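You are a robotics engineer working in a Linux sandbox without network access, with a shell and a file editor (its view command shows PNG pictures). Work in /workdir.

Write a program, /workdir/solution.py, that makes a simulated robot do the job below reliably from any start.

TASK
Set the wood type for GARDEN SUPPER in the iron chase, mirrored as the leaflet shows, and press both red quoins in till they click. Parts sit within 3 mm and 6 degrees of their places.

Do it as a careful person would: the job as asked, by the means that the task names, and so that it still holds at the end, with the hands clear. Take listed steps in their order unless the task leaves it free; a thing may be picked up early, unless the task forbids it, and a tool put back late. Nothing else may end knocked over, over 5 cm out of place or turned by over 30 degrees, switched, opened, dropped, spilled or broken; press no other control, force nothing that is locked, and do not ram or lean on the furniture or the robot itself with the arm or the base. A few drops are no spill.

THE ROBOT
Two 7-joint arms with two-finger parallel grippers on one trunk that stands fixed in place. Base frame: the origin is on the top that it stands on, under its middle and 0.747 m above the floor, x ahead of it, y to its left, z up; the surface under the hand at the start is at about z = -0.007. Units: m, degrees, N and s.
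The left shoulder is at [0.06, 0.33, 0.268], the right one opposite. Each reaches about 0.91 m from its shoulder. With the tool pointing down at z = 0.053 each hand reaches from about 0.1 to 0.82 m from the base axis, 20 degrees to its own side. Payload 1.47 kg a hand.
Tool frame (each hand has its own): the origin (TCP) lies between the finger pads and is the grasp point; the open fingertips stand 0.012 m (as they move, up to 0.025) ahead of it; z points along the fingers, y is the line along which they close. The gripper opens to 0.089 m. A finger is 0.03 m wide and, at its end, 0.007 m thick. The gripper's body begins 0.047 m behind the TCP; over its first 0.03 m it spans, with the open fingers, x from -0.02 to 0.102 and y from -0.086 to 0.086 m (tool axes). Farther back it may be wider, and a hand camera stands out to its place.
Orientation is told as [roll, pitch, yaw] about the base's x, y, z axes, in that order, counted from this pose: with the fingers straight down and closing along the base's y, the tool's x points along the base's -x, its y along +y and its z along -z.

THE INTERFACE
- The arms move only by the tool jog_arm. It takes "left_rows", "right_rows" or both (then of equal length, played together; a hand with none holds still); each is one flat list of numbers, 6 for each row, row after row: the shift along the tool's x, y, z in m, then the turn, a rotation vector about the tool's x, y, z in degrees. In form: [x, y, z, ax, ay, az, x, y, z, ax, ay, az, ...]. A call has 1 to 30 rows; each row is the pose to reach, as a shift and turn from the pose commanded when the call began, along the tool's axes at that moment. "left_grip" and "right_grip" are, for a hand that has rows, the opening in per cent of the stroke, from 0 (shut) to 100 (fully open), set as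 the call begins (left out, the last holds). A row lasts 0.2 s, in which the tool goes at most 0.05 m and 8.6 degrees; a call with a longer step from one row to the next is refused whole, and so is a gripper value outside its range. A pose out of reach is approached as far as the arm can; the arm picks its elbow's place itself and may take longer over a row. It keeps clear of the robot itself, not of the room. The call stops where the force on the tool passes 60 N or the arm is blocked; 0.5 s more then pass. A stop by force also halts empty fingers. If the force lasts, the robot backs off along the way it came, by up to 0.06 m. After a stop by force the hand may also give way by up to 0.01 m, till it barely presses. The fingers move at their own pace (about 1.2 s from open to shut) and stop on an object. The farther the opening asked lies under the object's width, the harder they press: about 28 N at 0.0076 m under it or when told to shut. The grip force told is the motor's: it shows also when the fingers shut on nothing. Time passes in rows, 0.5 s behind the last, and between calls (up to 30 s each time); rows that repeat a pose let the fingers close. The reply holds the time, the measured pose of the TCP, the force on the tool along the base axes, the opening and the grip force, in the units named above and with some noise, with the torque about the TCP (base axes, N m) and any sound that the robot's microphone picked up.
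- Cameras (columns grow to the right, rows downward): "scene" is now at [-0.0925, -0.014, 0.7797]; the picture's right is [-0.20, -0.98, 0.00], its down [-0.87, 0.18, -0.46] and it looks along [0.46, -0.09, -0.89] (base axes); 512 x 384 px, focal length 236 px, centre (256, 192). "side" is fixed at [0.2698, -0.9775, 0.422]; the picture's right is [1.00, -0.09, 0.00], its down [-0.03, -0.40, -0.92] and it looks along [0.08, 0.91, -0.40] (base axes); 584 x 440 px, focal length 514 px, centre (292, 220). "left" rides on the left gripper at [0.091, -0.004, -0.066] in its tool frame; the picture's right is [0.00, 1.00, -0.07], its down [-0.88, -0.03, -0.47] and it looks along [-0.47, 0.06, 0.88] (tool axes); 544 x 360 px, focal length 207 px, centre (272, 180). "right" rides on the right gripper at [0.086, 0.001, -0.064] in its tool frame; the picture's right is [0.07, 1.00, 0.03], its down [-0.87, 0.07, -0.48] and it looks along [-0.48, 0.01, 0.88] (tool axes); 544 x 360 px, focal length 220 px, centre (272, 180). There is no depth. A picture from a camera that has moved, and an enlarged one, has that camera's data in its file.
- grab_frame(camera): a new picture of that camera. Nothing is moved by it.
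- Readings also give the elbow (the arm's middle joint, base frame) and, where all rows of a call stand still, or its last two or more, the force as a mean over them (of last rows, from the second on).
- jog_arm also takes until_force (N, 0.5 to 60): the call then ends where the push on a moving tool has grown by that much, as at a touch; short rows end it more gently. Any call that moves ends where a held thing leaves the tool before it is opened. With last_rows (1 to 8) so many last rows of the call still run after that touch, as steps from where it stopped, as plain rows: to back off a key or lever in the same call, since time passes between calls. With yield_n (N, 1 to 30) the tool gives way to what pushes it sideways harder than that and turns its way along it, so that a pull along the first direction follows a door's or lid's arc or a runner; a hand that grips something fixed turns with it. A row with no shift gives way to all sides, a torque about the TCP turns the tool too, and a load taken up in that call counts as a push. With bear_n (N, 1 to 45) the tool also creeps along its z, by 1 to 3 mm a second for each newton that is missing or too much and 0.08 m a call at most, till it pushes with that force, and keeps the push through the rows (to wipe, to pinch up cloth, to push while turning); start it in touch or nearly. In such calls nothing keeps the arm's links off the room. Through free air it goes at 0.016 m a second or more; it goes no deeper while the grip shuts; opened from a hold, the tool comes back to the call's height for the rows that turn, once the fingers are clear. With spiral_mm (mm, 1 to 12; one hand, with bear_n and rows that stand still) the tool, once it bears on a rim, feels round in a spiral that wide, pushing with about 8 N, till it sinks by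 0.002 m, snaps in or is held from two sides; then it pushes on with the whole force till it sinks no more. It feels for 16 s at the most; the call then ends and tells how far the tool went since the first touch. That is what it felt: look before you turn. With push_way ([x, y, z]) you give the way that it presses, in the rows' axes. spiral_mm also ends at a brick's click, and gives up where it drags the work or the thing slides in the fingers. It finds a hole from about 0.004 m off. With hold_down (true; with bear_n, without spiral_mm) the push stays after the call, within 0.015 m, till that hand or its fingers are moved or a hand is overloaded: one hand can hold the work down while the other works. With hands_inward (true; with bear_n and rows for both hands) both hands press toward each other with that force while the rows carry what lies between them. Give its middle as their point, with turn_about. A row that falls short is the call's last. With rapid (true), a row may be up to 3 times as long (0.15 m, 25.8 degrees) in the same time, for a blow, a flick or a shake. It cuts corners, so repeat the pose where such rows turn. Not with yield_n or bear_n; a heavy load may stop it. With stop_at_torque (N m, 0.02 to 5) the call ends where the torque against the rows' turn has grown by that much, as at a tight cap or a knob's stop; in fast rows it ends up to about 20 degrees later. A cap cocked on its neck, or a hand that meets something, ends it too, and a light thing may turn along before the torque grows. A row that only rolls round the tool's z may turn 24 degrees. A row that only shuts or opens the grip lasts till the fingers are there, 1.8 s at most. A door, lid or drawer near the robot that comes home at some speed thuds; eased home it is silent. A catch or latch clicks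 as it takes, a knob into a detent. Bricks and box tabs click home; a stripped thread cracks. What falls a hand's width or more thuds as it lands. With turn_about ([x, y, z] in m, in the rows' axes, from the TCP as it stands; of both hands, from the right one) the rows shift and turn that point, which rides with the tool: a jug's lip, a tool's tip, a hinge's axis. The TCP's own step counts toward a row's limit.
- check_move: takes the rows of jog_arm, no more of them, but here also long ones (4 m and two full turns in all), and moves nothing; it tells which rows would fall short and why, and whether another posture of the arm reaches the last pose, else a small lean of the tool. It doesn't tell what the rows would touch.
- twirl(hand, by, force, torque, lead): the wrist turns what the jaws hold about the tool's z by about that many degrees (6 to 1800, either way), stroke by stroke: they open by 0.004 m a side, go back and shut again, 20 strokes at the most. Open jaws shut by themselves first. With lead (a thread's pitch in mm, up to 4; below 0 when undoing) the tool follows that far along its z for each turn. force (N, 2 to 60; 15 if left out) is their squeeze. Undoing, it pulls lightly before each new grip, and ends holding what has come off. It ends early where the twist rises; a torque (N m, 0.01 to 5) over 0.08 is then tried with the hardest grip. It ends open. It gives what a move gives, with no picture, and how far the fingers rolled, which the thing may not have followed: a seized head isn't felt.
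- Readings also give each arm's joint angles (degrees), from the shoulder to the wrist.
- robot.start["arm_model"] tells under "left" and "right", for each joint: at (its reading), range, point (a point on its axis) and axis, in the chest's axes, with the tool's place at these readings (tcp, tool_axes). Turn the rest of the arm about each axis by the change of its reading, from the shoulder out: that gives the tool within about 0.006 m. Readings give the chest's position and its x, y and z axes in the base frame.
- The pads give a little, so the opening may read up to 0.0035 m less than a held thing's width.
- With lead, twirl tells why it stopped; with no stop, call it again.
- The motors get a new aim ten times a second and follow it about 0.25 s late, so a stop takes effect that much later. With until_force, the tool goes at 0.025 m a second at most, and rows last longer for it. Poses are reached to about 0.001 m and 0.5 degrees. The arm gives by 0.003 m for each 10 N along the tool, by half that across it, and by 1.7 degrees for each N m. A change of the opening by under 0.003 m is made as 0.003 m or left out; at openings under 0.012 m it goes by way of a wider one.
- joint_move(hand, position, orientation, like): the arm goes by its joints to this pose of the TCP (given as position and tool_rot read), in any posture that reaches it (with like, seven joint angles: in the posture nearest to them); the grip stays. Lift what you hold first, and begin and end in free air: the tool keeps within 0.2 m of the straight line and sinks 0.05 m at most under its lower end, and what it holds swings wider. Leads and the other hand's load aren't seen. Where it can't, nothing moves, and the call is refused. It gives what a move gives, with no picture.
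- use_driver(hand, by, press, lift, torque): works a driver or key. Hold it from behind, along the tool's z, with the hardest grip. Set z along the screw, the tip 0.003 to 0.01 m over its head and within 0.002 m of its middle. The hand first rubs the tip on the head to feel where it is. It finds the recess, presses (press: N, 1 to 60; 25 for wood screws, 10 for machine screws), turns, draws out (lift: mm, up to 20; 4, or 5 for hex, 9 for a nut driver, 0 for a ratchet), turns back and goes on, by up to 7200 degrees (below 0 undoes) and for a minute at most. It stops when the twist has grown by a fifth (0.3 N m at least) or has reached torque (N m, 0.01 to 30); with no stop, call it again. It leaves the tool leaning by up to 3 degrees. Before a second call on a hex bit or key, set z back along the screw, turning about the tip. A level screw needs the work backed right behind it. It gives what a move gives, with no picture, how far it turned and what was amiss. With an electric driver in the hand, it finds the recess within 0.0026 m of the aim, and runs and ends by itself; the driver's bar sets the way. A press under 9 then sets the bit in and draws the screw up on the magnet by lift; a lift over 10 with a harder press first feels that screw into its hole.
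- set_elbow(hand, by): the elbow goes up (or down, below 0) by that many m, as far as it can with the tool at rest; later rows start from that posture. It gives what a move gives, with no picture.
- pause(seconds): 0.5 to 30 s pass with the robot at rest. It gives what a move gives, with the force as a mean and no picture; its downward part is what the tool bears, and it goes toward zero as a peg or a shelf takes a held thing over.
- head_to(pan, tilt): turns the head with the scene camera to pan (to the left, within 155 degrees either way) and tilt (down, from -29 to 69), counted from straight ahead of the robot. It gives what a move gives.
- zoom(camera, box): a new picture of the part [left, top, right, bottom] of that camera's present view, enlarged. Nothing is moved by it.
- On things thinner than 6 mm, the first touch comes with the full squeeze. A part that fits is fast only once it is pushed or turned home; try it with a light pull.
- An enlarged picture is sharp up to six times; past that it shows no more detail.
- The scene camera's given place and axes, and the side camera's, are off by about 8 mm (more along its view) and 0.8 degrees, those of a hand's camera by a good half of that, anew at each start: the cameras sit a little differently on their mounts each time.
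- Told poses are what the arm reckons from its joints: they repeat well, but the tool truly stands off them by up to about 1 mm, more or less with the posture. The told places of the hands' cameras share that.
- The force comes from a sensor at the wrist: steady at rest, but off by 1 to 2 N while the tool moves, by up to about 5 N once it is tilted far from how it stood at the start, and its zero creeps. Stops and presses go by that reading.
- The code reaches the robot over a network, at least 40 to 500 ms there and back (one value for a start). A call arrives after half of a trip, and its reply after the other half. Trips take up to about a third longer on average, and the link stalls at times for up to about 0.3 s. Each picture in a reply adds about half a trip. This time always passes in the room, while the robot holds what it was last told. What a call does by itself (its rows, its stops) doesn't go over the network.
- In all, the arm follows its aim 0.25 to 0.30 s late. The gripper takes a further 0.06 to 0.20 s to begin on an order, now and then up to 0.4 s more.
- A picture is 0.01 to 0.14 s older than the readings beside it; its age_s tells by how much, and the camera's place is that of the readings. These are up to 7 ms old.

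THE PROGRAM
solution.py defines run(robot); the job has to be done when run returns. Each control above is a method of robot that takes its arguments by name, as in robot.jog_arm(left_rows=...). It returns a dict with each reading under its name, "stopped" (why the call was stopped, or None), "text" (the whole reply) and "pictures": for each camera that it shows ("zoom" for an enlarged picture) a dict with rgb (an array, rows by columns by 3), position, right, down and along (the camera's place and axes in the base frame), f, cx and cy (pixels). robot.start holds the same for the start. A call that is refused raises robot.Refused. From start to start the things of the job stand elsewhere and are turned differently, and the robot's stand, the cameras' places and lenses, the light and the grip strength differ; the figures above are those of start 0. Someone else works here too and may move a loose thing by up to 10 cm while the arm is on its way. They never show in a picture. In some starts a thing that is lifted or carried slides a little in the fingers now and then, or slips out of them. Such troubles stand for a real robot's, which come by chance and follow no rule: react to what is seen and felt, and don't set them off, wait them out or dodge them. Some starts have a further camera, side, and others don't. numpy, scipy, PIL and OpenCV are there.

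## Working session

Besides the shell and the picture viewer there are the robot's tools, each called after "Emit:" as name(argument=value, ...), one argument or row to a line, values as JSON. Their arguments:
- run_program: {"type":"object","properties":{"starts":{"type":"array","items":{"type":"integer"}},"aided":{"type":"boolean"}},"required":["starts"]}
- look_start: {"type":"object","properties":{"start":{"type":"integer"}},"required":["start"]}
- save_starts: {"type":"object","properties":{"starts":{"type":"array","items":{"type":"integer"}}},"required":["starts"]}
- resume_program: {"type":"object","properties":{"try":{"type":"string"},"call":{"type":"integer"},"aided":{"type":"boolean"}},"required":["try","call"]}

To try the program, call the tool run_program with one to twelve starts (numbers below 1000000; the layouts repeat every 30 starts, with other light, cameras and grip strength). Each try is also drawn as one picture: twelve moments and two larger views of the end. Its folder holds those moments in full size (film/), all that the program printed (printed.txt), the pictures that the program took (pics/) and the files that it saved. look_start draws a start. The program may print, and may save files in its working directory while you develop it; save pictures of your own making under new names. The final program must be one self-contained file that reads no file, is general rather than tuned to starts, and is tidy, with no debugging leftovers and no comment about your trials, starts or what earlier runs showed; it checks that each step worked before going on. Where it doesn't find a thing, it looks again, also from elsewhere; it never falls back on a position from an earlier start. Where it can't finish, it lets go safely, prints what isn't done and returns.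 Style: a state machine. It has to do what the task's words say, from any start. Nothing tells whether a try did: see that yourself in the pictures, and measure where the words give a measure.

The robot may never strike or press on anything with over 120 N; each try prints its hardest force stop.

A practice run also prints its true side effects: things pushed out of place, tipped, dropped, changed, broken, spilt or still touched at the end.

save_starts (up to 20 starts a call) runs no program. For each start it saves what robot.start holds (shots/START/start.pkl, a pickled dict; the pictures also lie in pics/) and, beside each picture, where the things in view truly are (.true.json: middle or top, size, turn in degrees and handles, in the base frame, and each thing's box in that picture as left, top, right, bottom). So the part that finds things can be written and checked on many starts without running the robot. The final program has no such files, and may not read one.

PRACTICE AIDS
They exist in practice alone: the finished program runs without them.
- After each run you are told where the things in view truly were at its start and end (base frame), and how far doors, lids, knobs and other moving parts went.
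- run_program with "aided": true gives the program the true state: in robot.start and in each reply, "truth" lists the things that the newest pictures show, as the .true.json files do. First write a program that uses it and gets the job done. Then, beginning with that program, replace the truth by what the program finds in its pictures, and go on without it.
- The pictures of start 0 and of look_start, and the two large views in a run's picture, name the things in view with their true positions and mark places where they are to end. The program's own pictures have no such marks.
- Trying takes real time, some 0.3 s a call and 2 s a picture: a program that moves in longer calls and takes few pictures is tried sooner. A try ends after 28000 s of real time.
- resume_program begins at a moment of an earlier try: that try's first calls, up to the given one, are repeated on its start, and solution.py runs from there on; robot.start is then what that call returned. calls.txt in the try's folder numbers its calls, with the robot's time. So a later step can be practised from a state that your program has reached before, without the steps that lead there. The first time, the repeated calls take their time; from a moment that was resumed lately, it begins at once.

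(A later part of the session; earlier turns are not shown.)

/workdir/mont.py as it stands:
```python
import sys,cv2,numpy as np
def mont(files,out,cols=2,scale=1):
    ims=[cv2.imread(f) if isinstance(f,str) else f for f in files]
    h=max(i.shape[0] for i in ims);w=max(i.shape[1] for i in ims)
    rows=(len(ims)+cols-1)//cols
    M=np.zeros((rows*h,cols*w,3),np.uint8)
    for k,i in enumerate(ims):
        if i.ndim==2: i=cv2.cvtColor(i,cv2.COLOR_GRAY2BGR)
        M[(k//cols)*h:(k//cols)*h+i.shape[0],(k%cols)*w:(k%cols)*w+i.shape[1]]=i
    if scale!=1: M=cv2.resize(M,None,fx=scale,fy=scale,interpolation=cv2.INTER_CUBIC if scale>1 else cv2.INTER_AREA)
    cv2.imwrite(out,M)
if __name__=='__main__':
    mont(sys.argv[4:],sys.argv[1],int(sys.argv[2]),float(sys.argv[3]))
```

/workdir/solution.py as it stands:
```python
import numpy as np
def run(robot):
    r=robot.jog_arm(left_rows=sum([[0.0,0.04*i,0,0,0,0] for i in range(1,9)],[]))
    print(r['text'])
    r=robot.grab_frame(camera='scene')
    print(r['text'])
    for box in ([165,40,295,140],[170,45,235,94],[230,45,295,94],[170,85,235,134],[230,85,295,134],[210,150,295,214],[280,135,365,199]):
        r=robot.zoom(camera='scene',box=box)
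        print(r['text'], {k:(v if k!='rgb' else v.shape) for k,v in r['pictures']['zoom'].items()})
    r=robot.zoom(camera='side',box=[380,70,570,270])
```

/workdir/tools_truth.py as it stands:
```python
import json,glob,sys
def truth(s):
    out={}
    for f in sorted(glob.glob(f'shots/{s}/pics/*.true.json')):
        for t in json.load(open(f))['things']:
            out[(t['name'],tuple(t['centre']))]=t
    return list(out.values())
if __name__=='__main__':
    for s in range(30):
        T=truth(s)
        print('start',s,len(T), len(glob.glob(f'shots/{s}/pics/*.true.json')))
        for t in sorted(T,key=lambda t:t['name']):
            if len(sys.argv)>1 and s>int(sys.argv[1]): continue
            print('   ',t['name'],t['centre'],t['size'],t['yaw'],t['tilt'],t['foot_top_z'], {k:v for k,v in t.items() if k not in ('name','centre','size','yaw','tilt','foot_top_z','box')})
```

View /workdir/pics/m.png

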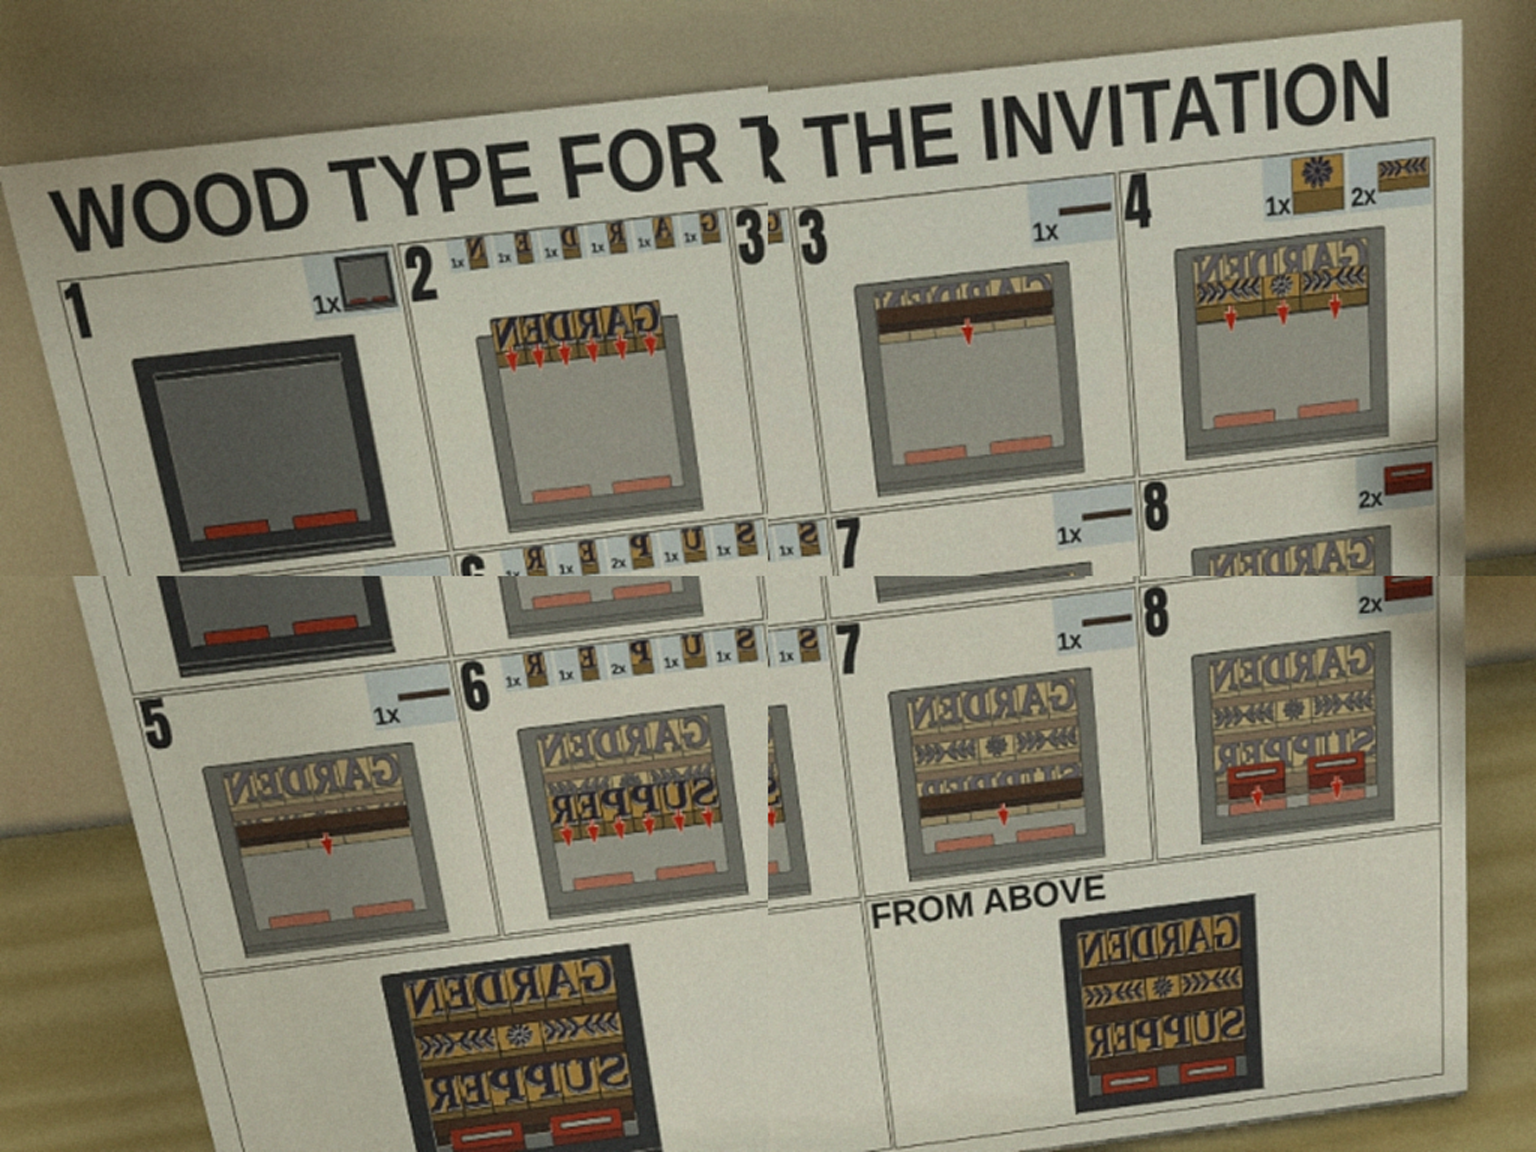

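View /workdir/pics/m2.png

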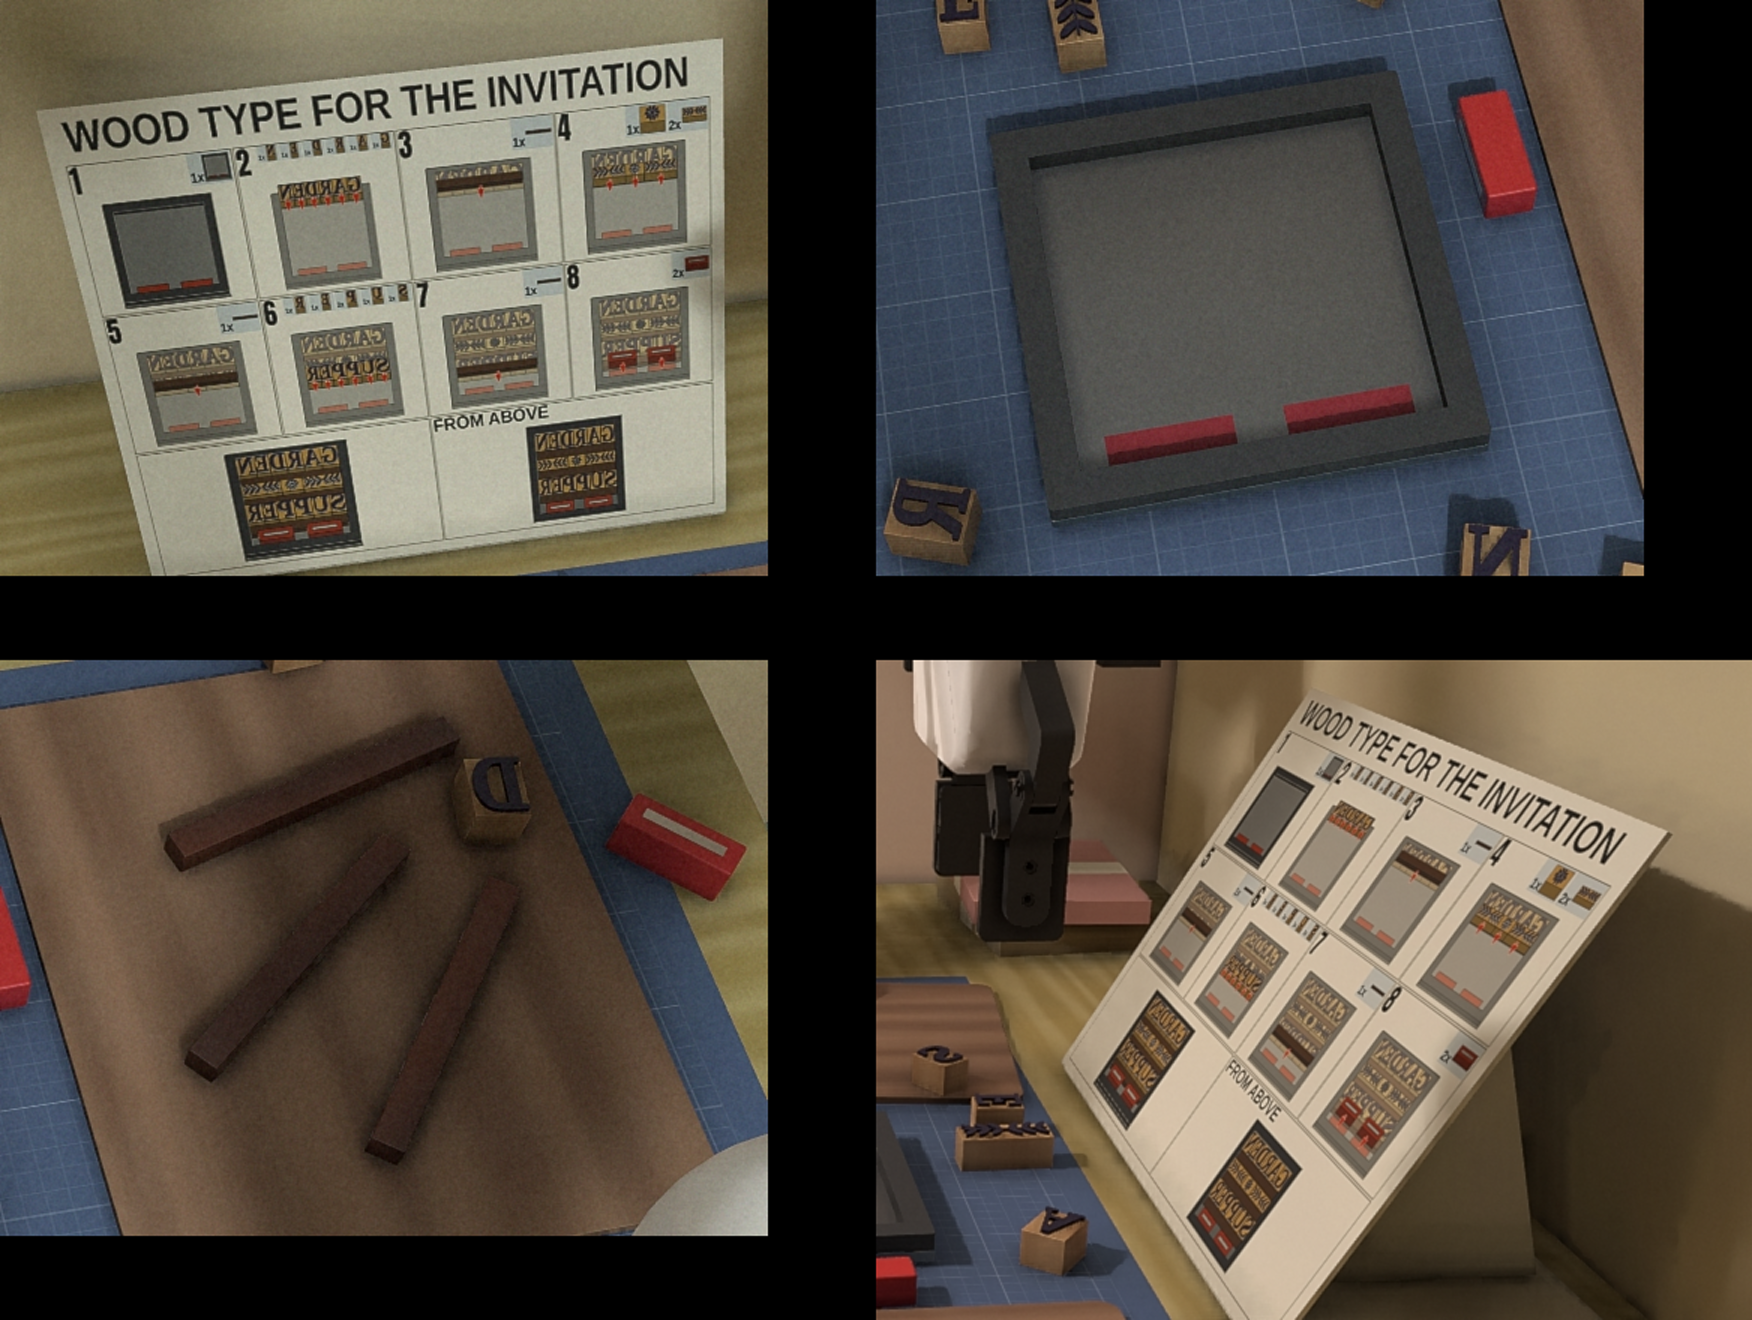

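```bash
cd /workdir; python3 - <<'E'
from tools_truth import truth
import numpy as np
allp=[]
for s in range(30):
    T=truth(s)
    c=[t for t in T if t['name']=='iron chase'][0]
    P=np.array([t['centre'] for t in T]); allp.append(P)
    print(s,c['centre'],c['size'],c['yaw'],c['tilt'],c['foot_top_z'],[(t['name'].replace('letter ','').replace(' block',''),t['tilt']) for t in T if t['tilt']>0], sorted(set(t['foot_top_z'][0] for t in T)))
P=np.vstack(allp); print(P.min(0),P.max(0))
import cv2
im=np.full((700,1200,3),255,np.uint8)
for p in P: cv2.circle(im,(int(600-p[1]*1000),int(650-p[0]*1000)),3,(0,0,255),-1)
for y in (.33,-.33): cv2.circle(im,(int(600-y*1000),590),63,(0,0,0),1)
for x in range(0,7): cv2.line(im,(0,650-100*x),(1200,650-100*x),(200,200,200))
for x in range(0,13): cv2.line(im,(100*x,0),(100*x,700),(200,200,200))
cv2.imwrite('pics/pts.png',cv2.resize(im,None,fx=.6,fy=.6,interpolation=cv2.INTER_AREA))
E
```

```text
0 [0.337, -0.085, 0.003] [0.178, 0.178, 0.02] -89.0 0 [-0.007, 0.013] [('p', 13)] [-0.007, -0.001]
1 [0.348, -0.013, 0.003] [0.181, 0.181, 0.02] -84.0 0 [-0.007, 0.013] [('r', 12), ('spacing strip', 3)] [-0.008, -0.007, -0.001]
2 [0.372, -0.066, 0.009] [0.178, 0.178, 0.02] -85.0 0 [-0.001, 0.019] [('e', 13), ('p', 18)] [-0.001, 0.005]
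3 [0.297, 0.003, 0.007] [0.162, 0.162, 0.018] -87.0 0 [-0.002, 0.016] [] [-0.002, 0.004]
4 [0.31, -0.004, 0.0] [0.17, 0.17, 0.019] -88.0 0 [-0.01, 0.009] [] [-0.01, -0.004]
5 [0.317, 0.017, 0.003] [0.166, 0.166, 0.018] -100.0 0 [-0.006, 0.012] [('leaf', 11)] [-0.007, -0.006, 0.0]
6 [0.34, 0.071, 0.005] [0.159, 0.159, 0.018] -92.0 0 [-0.004, 0.014] [('p', 17)] [-0.004, 0.003]
7 [0.342, -0.039, 0.001] [0.171, 0.171, 0.019] -77.0 0 [-0.008, 0.011] [('spacing strip', 4)] [-0.008, -0.002]
8 [0.34, -0.009, 0.0] [0.18, 0.18, 0.02] -97.0 0 [-0.01, 0.01] [('leaf', 8), ('p', 14)] [-0.01, -0.004]
9 [0.315, -0.071, 0.002] [0.174, 0.175, 0.019] -95.0 0 [-0.008, 0.011] [('leaf', 7)] [-0.008, -0.002]
10 [0.304, 0.088, 0.002] [0.177, 0.178, 0.02] -95.0 0 [-0.008, 0.012] [] [-0.008, -0.002]
11 [0.266, -0.018, 0.002] [0.183, 0.183, 0.02] -97.0 0 [-0.008, 0.012] [('u', 14)] [-0.009, -0.008, -0.002]
12 [0.321, 0.049, -0.001] [0.161, 0.161, 0.018] -91.0 0 [-0.01, 0.008] [] [-0.01, -0.004]
13 [0.323, 0.002, 0.003] [0.168, 0.168, 0.019] -83.0 0 [-0.006, 0.013] [('a', 13), ('leaf', 14)] [-0.006, 0.0]
14 [0.326, -0.019, 0.006] [0.159, 0.159, 0.018] -81.0 0 [-0.003, 0.015] [] [-0.003, 0.003]
15 [0.283, -0.052, 0.001] [0.158, 0.159, 0.018] -100.0 0 [-0.007, 0.01] [('n', 15)] [-0.008, -0.007, -0.001]
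16 [0.321, 0.09, 0.002] [0.163, 0.163, 0.018] -97.0 0 [-0.008, 0.011] [] [-0.008, -0.001]
17 [0.286, 0.015, 0.002] [0.176, 0.176, 0.02] -86.0 0 [-0.008, 0.012] [('p', 14)] [-0.008, -0.002]
18 [0.32, -0.078, 0.006] [0.176, 0.177, 0.02] -100.0 0 [-0.004, 0.016] [] [-0.004, 0.003]
19 [0.302, 0.013, 0.008] [0.178, 0.178, 0.02] -88.0 0 [-0.002, 0.018] [('spacing strip', 3)] [-0.002, 0.004]
20 [0.322, -0.125, 0.006] [0.175, 0.175, 0.02] -75.0 0 [-0.004, 0.015] [] [-0.004, 0.002]
21 [0.317, -0.04, 0.008] [0.171, 0.171, 0.019] -89.0 0 [-0.001, 0.018] [] [-0.001, 0.004]
22 [0.32, -0.024, 0.001] [0.182, 0.183, 0.02] -100.0 0 [-0.009, 0.012] [('a', 17)] [-0.009, -0.003]
23 [0.327, -0.055, 0.001] [0.173, 0.173, 0.019] -91.0 0 [-0.009, 0.01] [] [-0.009, -0.003]
24 [0.261, 0.006, 0.001] [0.175, 0.175, 0.02] -90.0 0 [-0.008, 0.011] [] [-0.008, -0.003]
25 [0.295, -0.136, 0.003] [0.167, 0.167, 0.019] -97.0 0 [-0.006, 0.013] [] [-0.006, 0.0]
26 [0.322, 0.029, 0.003] [0.176, 0.176, 0.02] -87.0 0 [-0.007, 0.013] [] [-0.007, 0.0]
27 [0.274, -0.101, 0.006] [0.159, 0.16, 0.018] -98.0 0 [-0.003, 0.015] [] [-0.003, 0.003]
28 [0.321, -0.006, 0.005] [0.175, 0.176, 0.02] -91.0 0 [-0.004, 0.015] [('spacing strip', 8)] [-0.005, -0.004, 0.002]
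29 [0.328, -0.159, 0.002] [0.158, 0.158, 0.018] -73.0 0 [-0.007, 0.011] [('a', 19), ('leaf', 11), ('spacing strip', 4)] [-0.007, 0.0]
[-0.008 -0.596 -0.002] [0.565 0.464 0.018]
```

View /workdir/pics/pts.png

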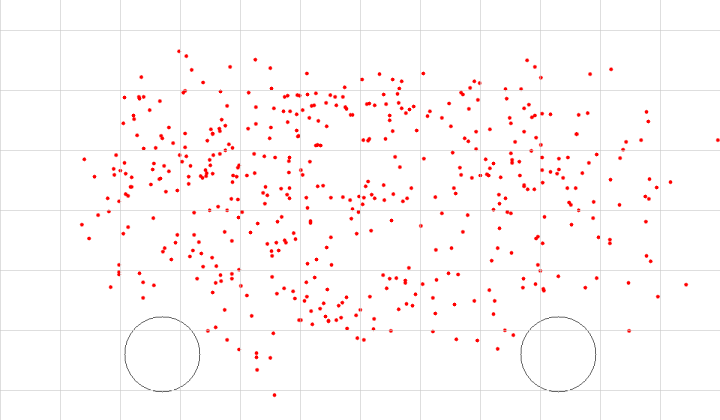

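Emit:
save_starts(
  starts=[30,31,32,60,61,1000,5003,999990],
)

```text
shots/30: start.pkl, pics/000_scene.true.json, pics/000_right.true.json, pics/000_left.true.json, pics/000_side.true.json
shots/31: start.pkl, pics/000_scene.true.json, pics/000_right.true.json, pics/000_left.true.json, pics/000_side.true.json
shots/32: start.pkl, pics/000_scene.true.json, pics/000_right.true.json, pics/000_left.true.json, pics/000_side.true.json
shots/60: start.pkl, pics/000_scene.true.json, pics/000_right.true.json, pics/000_left.true.json, pics/000_side.true.json
shots/61: start.pkl, pics/000_scene.true.json, pics/000_right.true.json, pics/000_left.true.json, pics/000_side.true.json
shots/1000: start.pkl, pics/000_scene.true.json, pics/000_right.true.json, pics/000_left.true.json, pics/000_side.true.json
shots/5003: start.pkl, pics/000_scene.true.json, pics/000_right.true.json, pics/000_left.true.json, pics/000_side.true.json
shots/999990: start.pkl, pics/000_scene.true.json, pics/000_right.true.json, pics/000_left.true.json, pics/000_side.true.json
```

```bash
cd /workdir; python3 - <<'E'
from tools_truth import truth
import numpy as np,pickle,cv2
from mont import mont
for s in (0,30,60,999990,1,31,61):
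    T=truth(s)
    print(s,[(t['centre'],t['yaw']) for t in T[:3]],T[0]['size'])
ims=[]
for s in range(30):
    st=pickle.load(open(f'shots/{s}/start.pkl','rb'))
    p=st['pictures']['scene']
    im=p['rgb'][:,:,::-1].copy()[20:330,60:460]
    im=np.ascontiguousarray(im)
    cv2.putText(im,str(s),(5,300),0,1,(0,255,255),2)
    ims.append(im)
    print(s,p['position'],p['f'],st['head pan, tilt'],st['left_position'],st['right_position'],st['pictures']['left']['f'],st['pictures']['right']['f'])
mont(ims[:15],'pics/m.png',5,1)
mont(ims[15:],'pics/m2.png',5,1)
E
```

```text
0 [([0.337, -0.085, 0.003], -89.0), ([0.144, -0.077, 0.005], -43.0), ([0.493, -0.171, 0.005], 142.0)] [0.178, 0.178, 0.02]
30 [([0.337, -0.085, 0.003], -89.0), ([0.144, -0.077, 0.005], -43.0), ([0.493, -0.171, 0.005], 142.0)] [0.178, 0.178, 0.02]
60 [([0.337, -0.085, 0.003], -89.0), ([0.144, -0.077, 0.005], -43.0), ([0.493, -0.171, 0.005], 142.0)] [0.178, 0.178, 0.02]
999990 [([0.337, -0.085, 0.003], -89.0), ([0.144, -0.077, 0.005], -43.0), ([0.493, -0.171, 0.005], 142.0)] [0.178, 0.178, 0.02]
1 [([0.348, -0.013, 0.003], -84.0), ([0.492, 0.105, 0.005], -162.0), ([0.4, 0.225, 0.011], -30.0)] [0.181, 0.181, 0.02]
31 [([0.348, -0.013, 0.003], -84.0), ([0.492, 0.105, 0.005], -162.0), ([0.4, 0.225, 0.011], -30.0)] [0.181, 0.181, 0.02]
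61 [([0.348, -0.013, 0.003], -84.0), ([0.492, 0.105, 0.005], -162.0), ([0.4, 0.225, 0.011], -30.0)] [0.181, 0.181, 0.02]
0 [-0.0925 -0.014   0.7797] 236.5 [-11.7, 62.3] [0.4978, -0.0258, 0.2522] [0.4111, -0.3409, 0.2552] 206.7 220.2
1 [-0.0902 -0.0072  0.7809] 252.5 [-5.9, 61.3] [0.4494, 0.2874, 0.2637] [0.4235, -0.1858, 0.2642] 193.5 221.6
2 [-0.0945 -0.011   0.7776] 198.3 [-9.5, 64.0] [0.3876, 0.2532, 0.3481] [0.484, -0.1229, 0.2526] 197.3 230.1
3 [-0.0934  0.0015  0.7777] 209.3 [1.3, 64.0] [0.4844, 0.4302, 0.2995] [0.4625, 0.0078, 0.2598] 203.7 231.9
4 [-0.0921 -0.0024  0.7788] 249.9 [-2.0, 63.0] [0.4672, 0.4247, 0.2894] [0.4622, 0.0255, 0.2312] 204.1 217.9
5 [-0.0946  0.0058  0.7769] 218.6 [5.0, 64.7] [0.4388, 0.147, 0.2451] [0.4358, -0.3093, 0.233] 210.5 232.0
6 [-0.0914  0.0036  0.7795] 222.2 [3.0, 62.4] [0.4176, 0.2594, 0.3051] [0.4437, -0.1283, 0.2658] 188.6 208.9
7 [-0.099  -0.0187  0.7754] 254.4 [-17.0, 66.0] [0.4458, 0.126, 0.2911] [0.3675, -0.1356, 0.3295] 236.1 229.9
8 [-0.0916  0.0025  0.7793] 219.0 [2.2, 62.6] [0.4175, 0.1997, 0.2529] [0.4251, -0.1832, 0.3116] 221.2 232.2
9 [-0.0944 -0.0107  0.7777] 211.6 [-9.3, 64.0] [0.3849, 0.0719, 0.3302] [0.4545, -0.4248, 0.2746] 216.5 203.9
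10 [-0.0981  0.0071  0.7743] 198.3 [6.5, 67.0] [0.4142, 0.4889, 0.2708] [0.4629, -0.0035, 0.2773] 232.0 190.5
11 [-0.0943 -0.0053  0.7772] 217.2 [-4.6, 64.4] [0.4132, 0.2082, 0.2458] [0.3716, -0.1234, 0.3209] 189.9 216.6
12 [-0.0927  0.0021  0.7783] 226.6 [1.8, 63.4] [0.4369, 0.3685, 0.289] [0.3877, -0.0518, 0.2957] 222.1 193.8
13 [-0.0931 -0.0019  0.778 ] 248.1 [-1.7, 63.7] [0.4213, 0.1924, 0.2393] [0.4075, -0.2194, 0.3266] 221.3 195.2
14 [-0.0932 -0.0051  0.7781] 196.8 [-4.4, 63.7] [0.436, 0.1542, 0.2942] [0.4286, -0.1741, 0.2808] 235.9 207.4
15 [-0.0938 -0.0074  0.7777] 214.4 [-6.5, 63.9] [0.4708, 0.3209, 0.2636] [0.4516, -0.0999, 0.2358] 227.3 230.1
16 [-0.0944  0.0084  0.7773] 249.6 [7.3, 64.3] [0.3928, 0.2444, 0.2862] [0.4619, -0.0292, 0.3009] 232.3 235.1
17 [-0.0876 -0.0097  0.7836] 202.3 [-7.7, 59.1] [0.4419, 0.3004, 0.2804] [0.513, -0.0208, 0.2334] 196.1 194.2
18 [-0.0949 -0.0152  0.7779] 255.6 [-13.1, 63.8] [0.3862, 0.0651, 0.2957] [0.4314, -0.2484, 0.307] 205.8 198.0
19 [-9.56e-02  4.00e-04  7.76e-01] 213.1 [0.3, 65.5] [0.4312, 0.1686, 0.2944] [0.4277, -0.1771, 0.2474] 212.1 211.7
20 [-0.0933 -0.0217  0.7809] 256.5 [-18.1, 61.3] [0.4607, 0.0407, 0.2534] [0.4096, -0.4929, 0.2794] 227.9 236.8
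21 [-0.0931 -0.0035  0.778 ] 205.1 [-3.0, 63.7] [0.383, 0.2595, 0.3072] [0.4425, -0.1348, 0.2394] 202.6 209.2
22 [-0.0927 -0.0038  0.7784] 240.6 [-3.3, 63.4] [0.4388, 0.244, 0.2693] [0.375, -0.1108, 0.2989] 198.8 222.1
23 [-0.0905 -0.0046  0.7804] 233.0 [-3.8, 61.7] [0.4156, 0.2042, 0.2964] [0.4371, -0.1517, 0.2489] 210.0 228.5
24 [-0.0977 -0.0044  0.7745] 204.0 [-4.1, 66.8] [0.3915, 0.2479, 0.3361] [0.4509, -0.1035, 0.255] 195.5 237.8
25 [-0.1042 -0.0274  0.7742] 258.0 [-26.1, 67.1] [0.4629, -0.0033, 0.3282] [0.4438, -0.4622, 0.2725] 213.1 228.0
26 [-0.0928 -0.      0.7782] 260.2 [0.0, 63.5] [0.3585, 0.5316, 0.3187] [0.4625, 0.0282, 0.3113] 228.4 208.3
27 [-0.0958 -0.0105  0.7765] 233.6 [-9.3, 65.0] [0.4447, 0.1287, 0.257] [0.476, -0.3164, 0.2411] 225.2 188.2
28 [-0.0948 -0.0068  0.7769] 196.3 [-5.9, 64.7] [0.36, 0.1541, 0.3337] [0.4473, -0.118, 0.2635] 229.2 230.2
29 [-0.0984 -0.0211  0.7765] 263.2 [-18.9, 65.0] [0.3776, 0.1052, 0.2984] [0.4179, -0.3317, 0.2969] 193.5 214.7
```

View /workdir/pics/m.png

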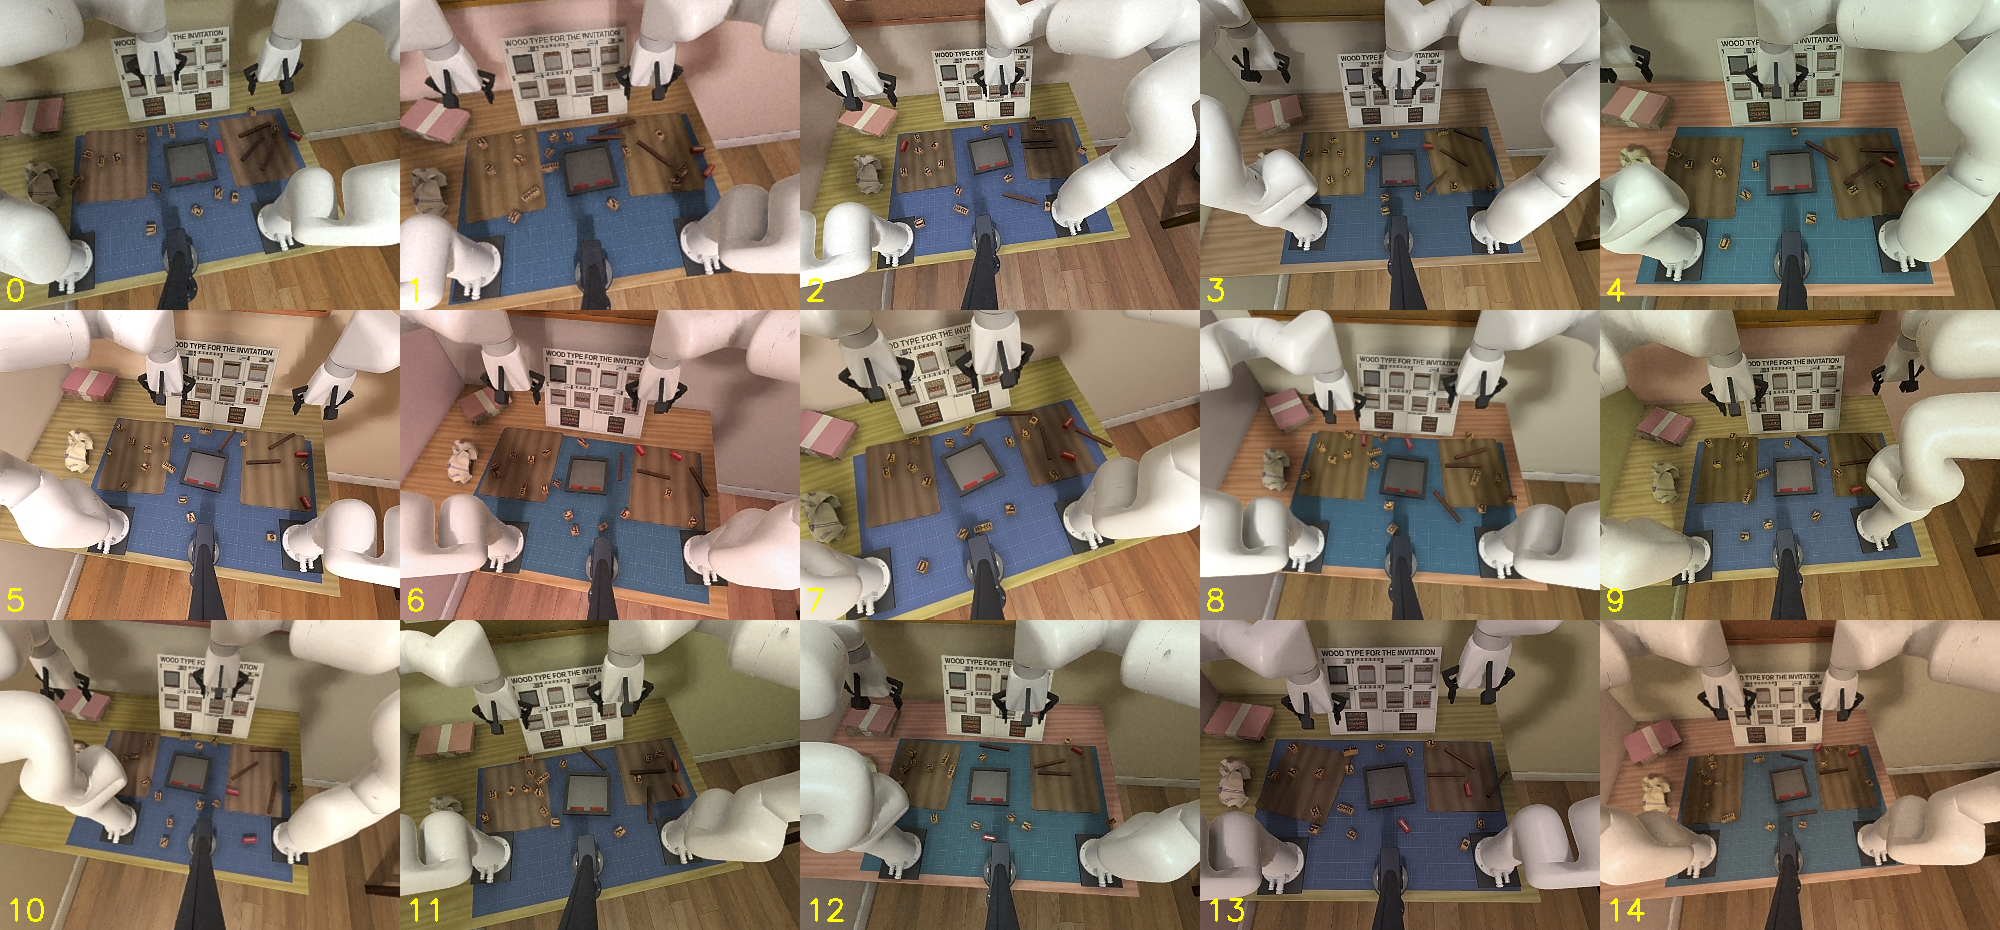

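View /workdir/pics/m2.png

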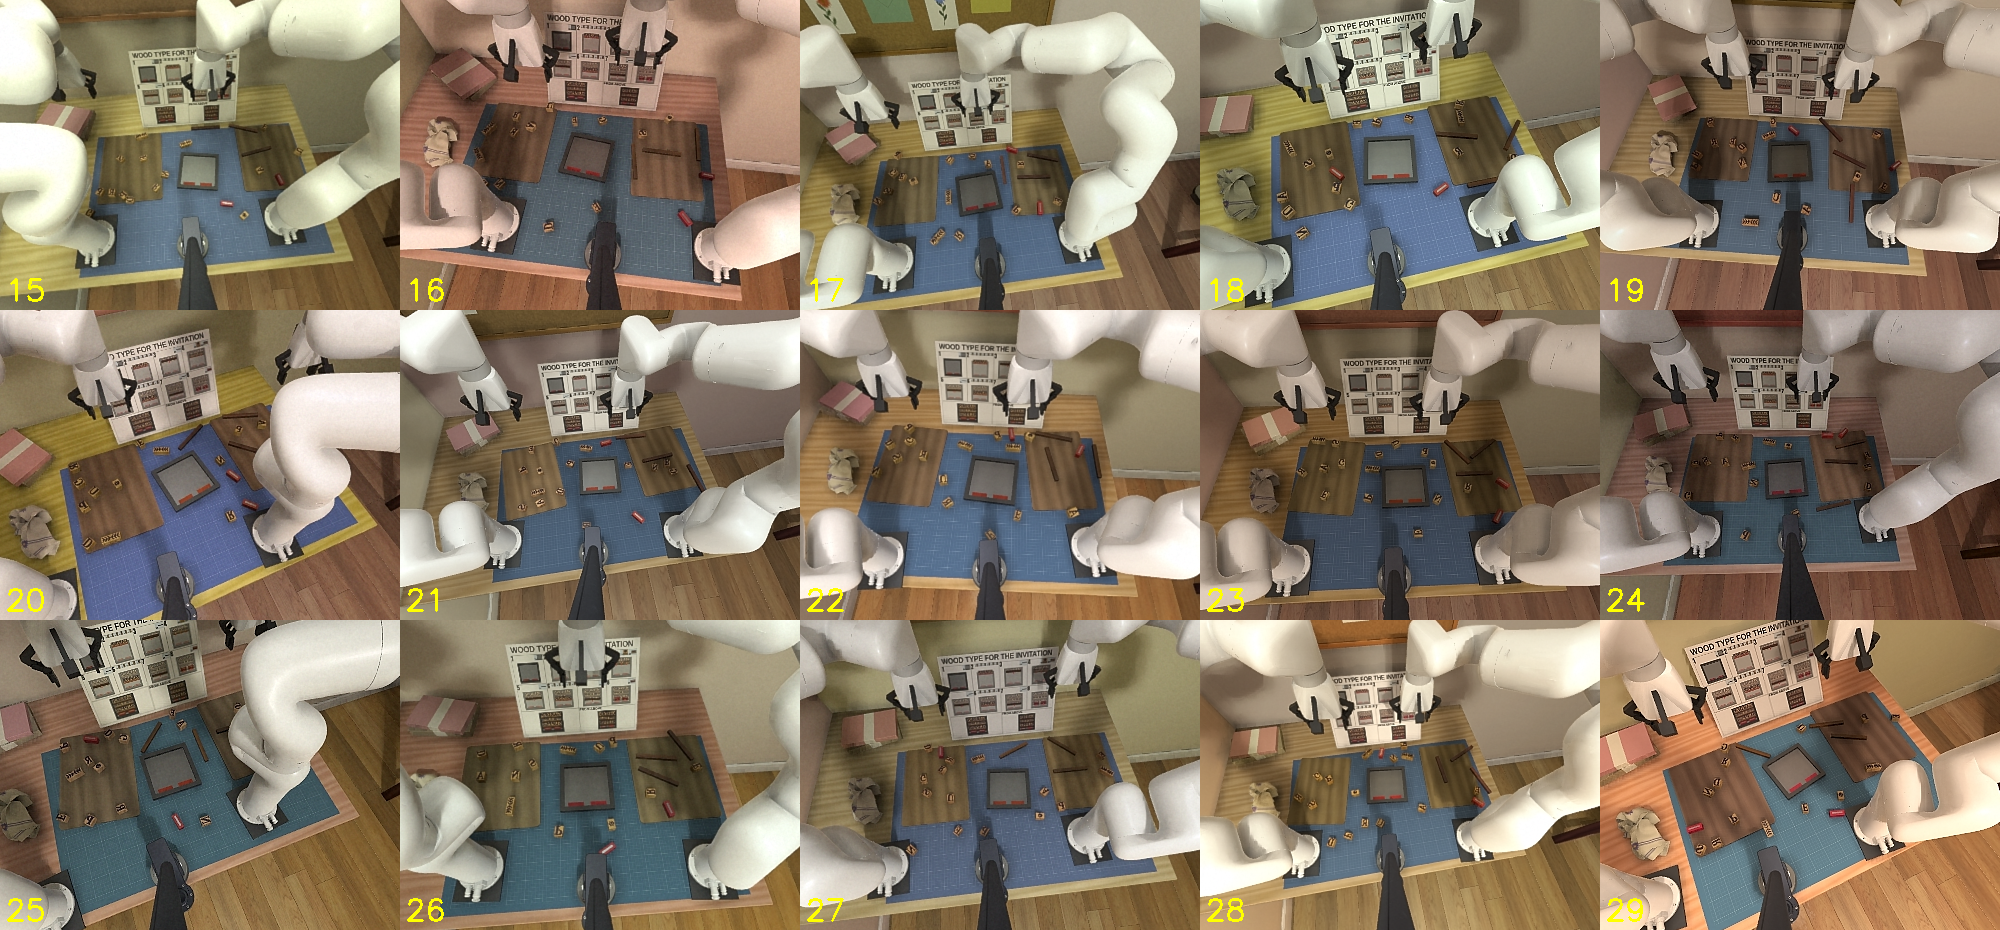

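```bash
cd /workdir; mkdir -p dev; cat > dev/explib.py <<'E'
import numpy as np, pickle
from scipy.spatial.transform import Rotation as Rot
R0=np.diag([-1.,1,-1])
def rpy(a): return Rot.from_euler('xyz',a,degrees=True).as_matrix()@R0
def torpy(R): return Rot.from_matrix(R@R0).as_euler('xyz',degrees=True)
def proj(p,X):
    d=np.asarray(X)-p['position']; z=d@p['along']
    return np.stack([p['cx']+p['f']*(d@p['right'])/z,p['cy']+p['f']*(d@p['down'])/z],-1)
class Arm:
    def __init__(s,robot,n,log):
        s.r=robot;s.n=n;s.log=log;s.last=robot.start
        s.m=robot.start['arm_model'][n]; s.chest=np.array(robot.start['chest position'])
        r=robot.grab_frame(camera=n); s.last=r; c=r['pictures'][n]; p,R=s.pose()
        s.cp=R.T@(c['position']-p); s.cR=R.T@np.stack([c['right'],c['down'],c['along']],1); s.c=c
    def pose(s): return np.array(s.last[s.n+'_position']),rpy(s.last[s.n+'_tool_rot'])
    def fk(s,q):
        m=s.m;R=np.eye(3);t=np.zeros(3);P=[];A=[]
        for i in range(7):
            a=np.array(m['axis'][i]);p=np.array(m['point'][i]);P.append(R@p+t);A.append(R@a)
            Ri=Rot.from_rotvec(a*np.radians(q[i]-m['at'][i])).as_matrix()
            t=t+R@(p-Ri@p);R=R@Ri
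        x=R@np.array(m['tcp'])+t
        J=np.array([np.r_[np.cross(a,x-p),a*.2] for p,a in zip(P,A)]).T
        return x+s.chest,R@np.array(m['tool_axes']).T,J
    def ik(s,p,R):
        sg=s.m['axis'][0][2]; d=p-np.array(s.m['point'][0]); best=None
        for q7 in (-120,0,120):
            q=np.array([sg*np.degrees(np.arctan2(d[1],d[0])),10,0,110,0,60,q7],float)
            for it in range(60):
                x,Rr,J=s.fk(q);e=np.r_[p-x,.2*Rot.from_matrix(R@Rr.T).as_rotvec()]
                J[:,2]=0
                dq=np.degrees(J.T@np.linalg.solve(J@J.T+1e-4*np.eye(6),e));q=q+dq*min(1,20/max(abs(dq).max(),1e-9))
            q[6]=(q[6]+180)%360-180
            if best is None or np.linalg.norm(e)<best[0]-1e-5: best=(np.linalg.norm(e),q)
        return best[1]
    def jm(s,p,R):
        p=np.array(p,float);q=np.clip(s.ik(p,R),-174,174)
        s.last=s.r.joint_move(hand=s.n,position=p.tolist(),orientation=torpy(R).tolist(),like=q.tolist())
        print('jm',np.round(p,4),np.round(q),s.last[s.n+'_joint angles'],s.last[s.n+'_position'],s.last[s.n+'_tool_rot'],s.last['stopped'],s.last['clock'])
    def go(s,p,R=None,grip=None,step=.04,hold=0,quiet=False,**kw):
        p0,Ra=s.pose()
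        d=Ra.T@(np.array(p)-p0);w=np.zeros(3) if R is None else Rot.from_matrix(Ra.T@R).as_rotvec(degrees=True)
        n=min(30-hold,int(max(1,np.ceil(np.linalg.norm(d)/step),np.ceil(np.linalg.norm(w)/8))))
        rows=[np.r_[d,w]*min(1,(i+1)/n) for i in range(n+hold)]
        a={s.n+'_rows':np.concatenate(rows).tolist()}
        if grip is not None: a[s.n+'_grip']=grip
        s.last=s.r.jog_arm(**a,**kw)
        if not quiet: print('go',np.round(p,4),*[s.last[s.n+k] for k in ('_position','_tool_rot','_ft_force','_gripper_width','_grasp_force')],s.last['stopped'],s.last['clock'],[l for l in s.last['text'].split('\n') if not l.startswith(('left','right','chest','head','clock'))])
    def grip(s,g): s.go(s.pose()[0],grip=g)
    def snap(s,tag,X=None,rad=.03):
        if X is None: r=s.r.grab_frame(camera=s.n);pic=r['pictures'][s.n]
        else:
            p,R=s.pose();C=R@s.cR;c=dict(s.c,position=p+R@s.cp,right=C[:,0],down=C[:,1],along=C[:,2])
            uv=proj(c,np.array(X)+rad*np.array([[1,0,0],[-1,0,0],[0,1,0],[0,-1,0],[0,0,.5],[0,0,-.5]]))
            lo=np.clip(uv.min(0),0,[544,360]);hi=np.clip(uv.max(0),0,[544,360])
            r=s.r.zoom(camera=s.n,box=[int(lo[0]),int(lo[1]),int(hi[0]),int(hi[1])]);pic=r['pictures']['zoom']
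        s.last=r
        s.log.append(dict(tag=tag,hand=s.n,pic=pic,pose=s.pose(),truth=r.get('truth'),q=r[s.n+'_joint angles'],w=r[s.n+'_gripper_width']))
E
cat dev/explib.py > solution.py; cat >> solution.py <<'E'
import time
def run(robot):
    log=[];t0=time.time()
    L=Arm(robot,'left',log);Rr=Arm(robot,'right',log)
    T=robot.start['truth']; print(T if isinstance(T,list) and 0 else str(T)[:600])
    try:
        L.jm([.35,.4,.2],rpy([0,0,180]))
        c=np.array([.337,-.085,0.0])
        for yaw in (10,90,180,-90):
            R=rpy([0,0,yaw]);Rr.jm(c+[0,0,.14]-R[:,0]*0.02,R);Rr.snap('chase');Rr.snap('chasez',c,.11)
        for X in ([.385,-.213,0.],[.39,-.525,0.]):
          for yaw in (10,90,180,-90):
            X=np.array(X)
            R=rpy([0,0,yaw]);Rr.jm(X+[0,0,.06]+R[:,0]*0.02,R);Rr.snap('quoin',X,.045)
        X=np.array([.193,-.163,.005])
        for yaw in (180,-90,):
            R=rpy([0,0,yaw]);Rr.jm(X+[0,0,.06]+R[:,0]*0.02,R);Rr.snap('n',X,.035)
        Rr.jm([.35,-.4,.2],rpy([0,0,180]))
        X=np.array([.474,.081,.011])
        for yaw in (10,90,-90):
            R=rpy([0,0,yaw]);L.jm(X+[0,0,.06]+R[:,0]*0.02,R);L.snap('s',X,.035)
    finally:
        pickle.dump(log,open('log.pkl','wb'));print(time.time()-t0)
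E
```

```text
(no output)
```

Emit:
run_program(
  starts=[0],
  aided=true,
)

```text
start 0: the program crashed; ended at 1 s after 1 calls; force stops 0; side effects: none; picture: runs/006_start0/film.png
truly, at the start (base frame, m): iron chase middle [0.337, -0.085, 0.003], turned -89.0 degrees; letter g block middle [0.144, -0.077, 0.005], turned -43.0 degrees; letter a block middle [0.493, -0.171, 0.005], turned 142.0 degrees; letter r block middle [0.255, 0.049, 0.005], turned -20.0 degrees; letter d block middle [0.414, -0.443, 0.011], turned -99.0 degrees; letter e block middle [0.394, 0.234, 0.011], turned 82.0 degrees; letter n block middle [0.193, -0.163, 0.005], turned -107.0 degrees; spacing strip middle [0.354, -0.338, 0.005], turned 129.0 degrees; leaf block middle [0.493, -0.039, 0.005], turned 1.0 degrees; daisy block middle [0.167, -0.215, 0.005], turned 157.0 degrees; leaf block middle [0.331, 0.324, 0.011], turned -38.0 degrees; spacing strip middle [0.314, -0.389, 0.005], turned 142.0 degrees; letter s block middle [0.474, 0.081, 0.011], turned -146.0 degrees; letter u block middle [0.11, 0.08, 0.005], turned -3.0 degrees; letter p block middle [0.527, -0.383, 0.008], turned -85.0 degrees; letter p block middle [0.394, 0.177, 0.011], turned 101.0 degrees
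truly, at the end (base frame, m): iron chase middle [0.337, -0.085, 0.003], turned -89.0 degrees; letter g block middle [0.144, -0.077, 0.005], turned -43.0 degrees; letter a block middle [0.493, -0.171, 0.005], turned 142.0 degrees; letter r block middle [0.255, 0.049, 0.005], turned -20.0 degrees; letter d block middle [0.414, -0.443, 0.011], turned -99.0 degrees; letter e block middle [0.394, 0.234, 0.011], turned 82.0 degrees; letter n block middle [0.193, -0.163, 0.005], turned -107.0 degrees; spacing strip middle [0.354, -0.338, 0.005], turned 129.0 degrees; leaf block middle [0.493, -0.039, 0.005], turned 1.0 degrees; daisy block middle [0.167, -0.215, 0.005], turned 157.0 degrees; leaf block middle [0.331, 0.324, 0.011], turned -38.0 degrees; spacing strip middle [0.314, -0.389, 0.005], turned 142.0 degrees; letter s block middle [0.474, 0.081, 0.011], turned -146.0 degrees; letter u block middle [0.11, 0.08, 0.005], turned -3.0 degrees; letter p block middle [0.527, -0.383, 0.008], turned -85.0 degrees; letter p block middle [0.394, 0.177, 0.011], turned 101.0 degrees
Traceback (most recent call last):
  File "solution.py", line 62, in run
    L=Arm(robot,'left',log);Rr=Arm(robot,'right',log)
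  File "solution.py", line 13, in __init__
    r=robot.grab_frame(camera=n); s.last=r; c=r['pictures'][n]; p,R=s.pose()
                                                                    ~~~~~~^^
  File "solution.py", line 15, in pose
    def pose(s): return np.array(s.last[s.n+'_position']),rpy(s.last[s.n+'_tool_rot'])
                                 ~~~~~~^^^^^^^^^^^^^^^^^
KeyError: 'left_position'
```

```bash
cd /workdir; for f in solution.py dev/explib.py; do sed -i 's/s.last=r; c=r/s.last={**s.last,**r}; print(r["text"],list(r)); c=r/; s/^        s.last=r$/        s.last=r={**s.last,**r}/' $f; done
```

```text
(no output)
```

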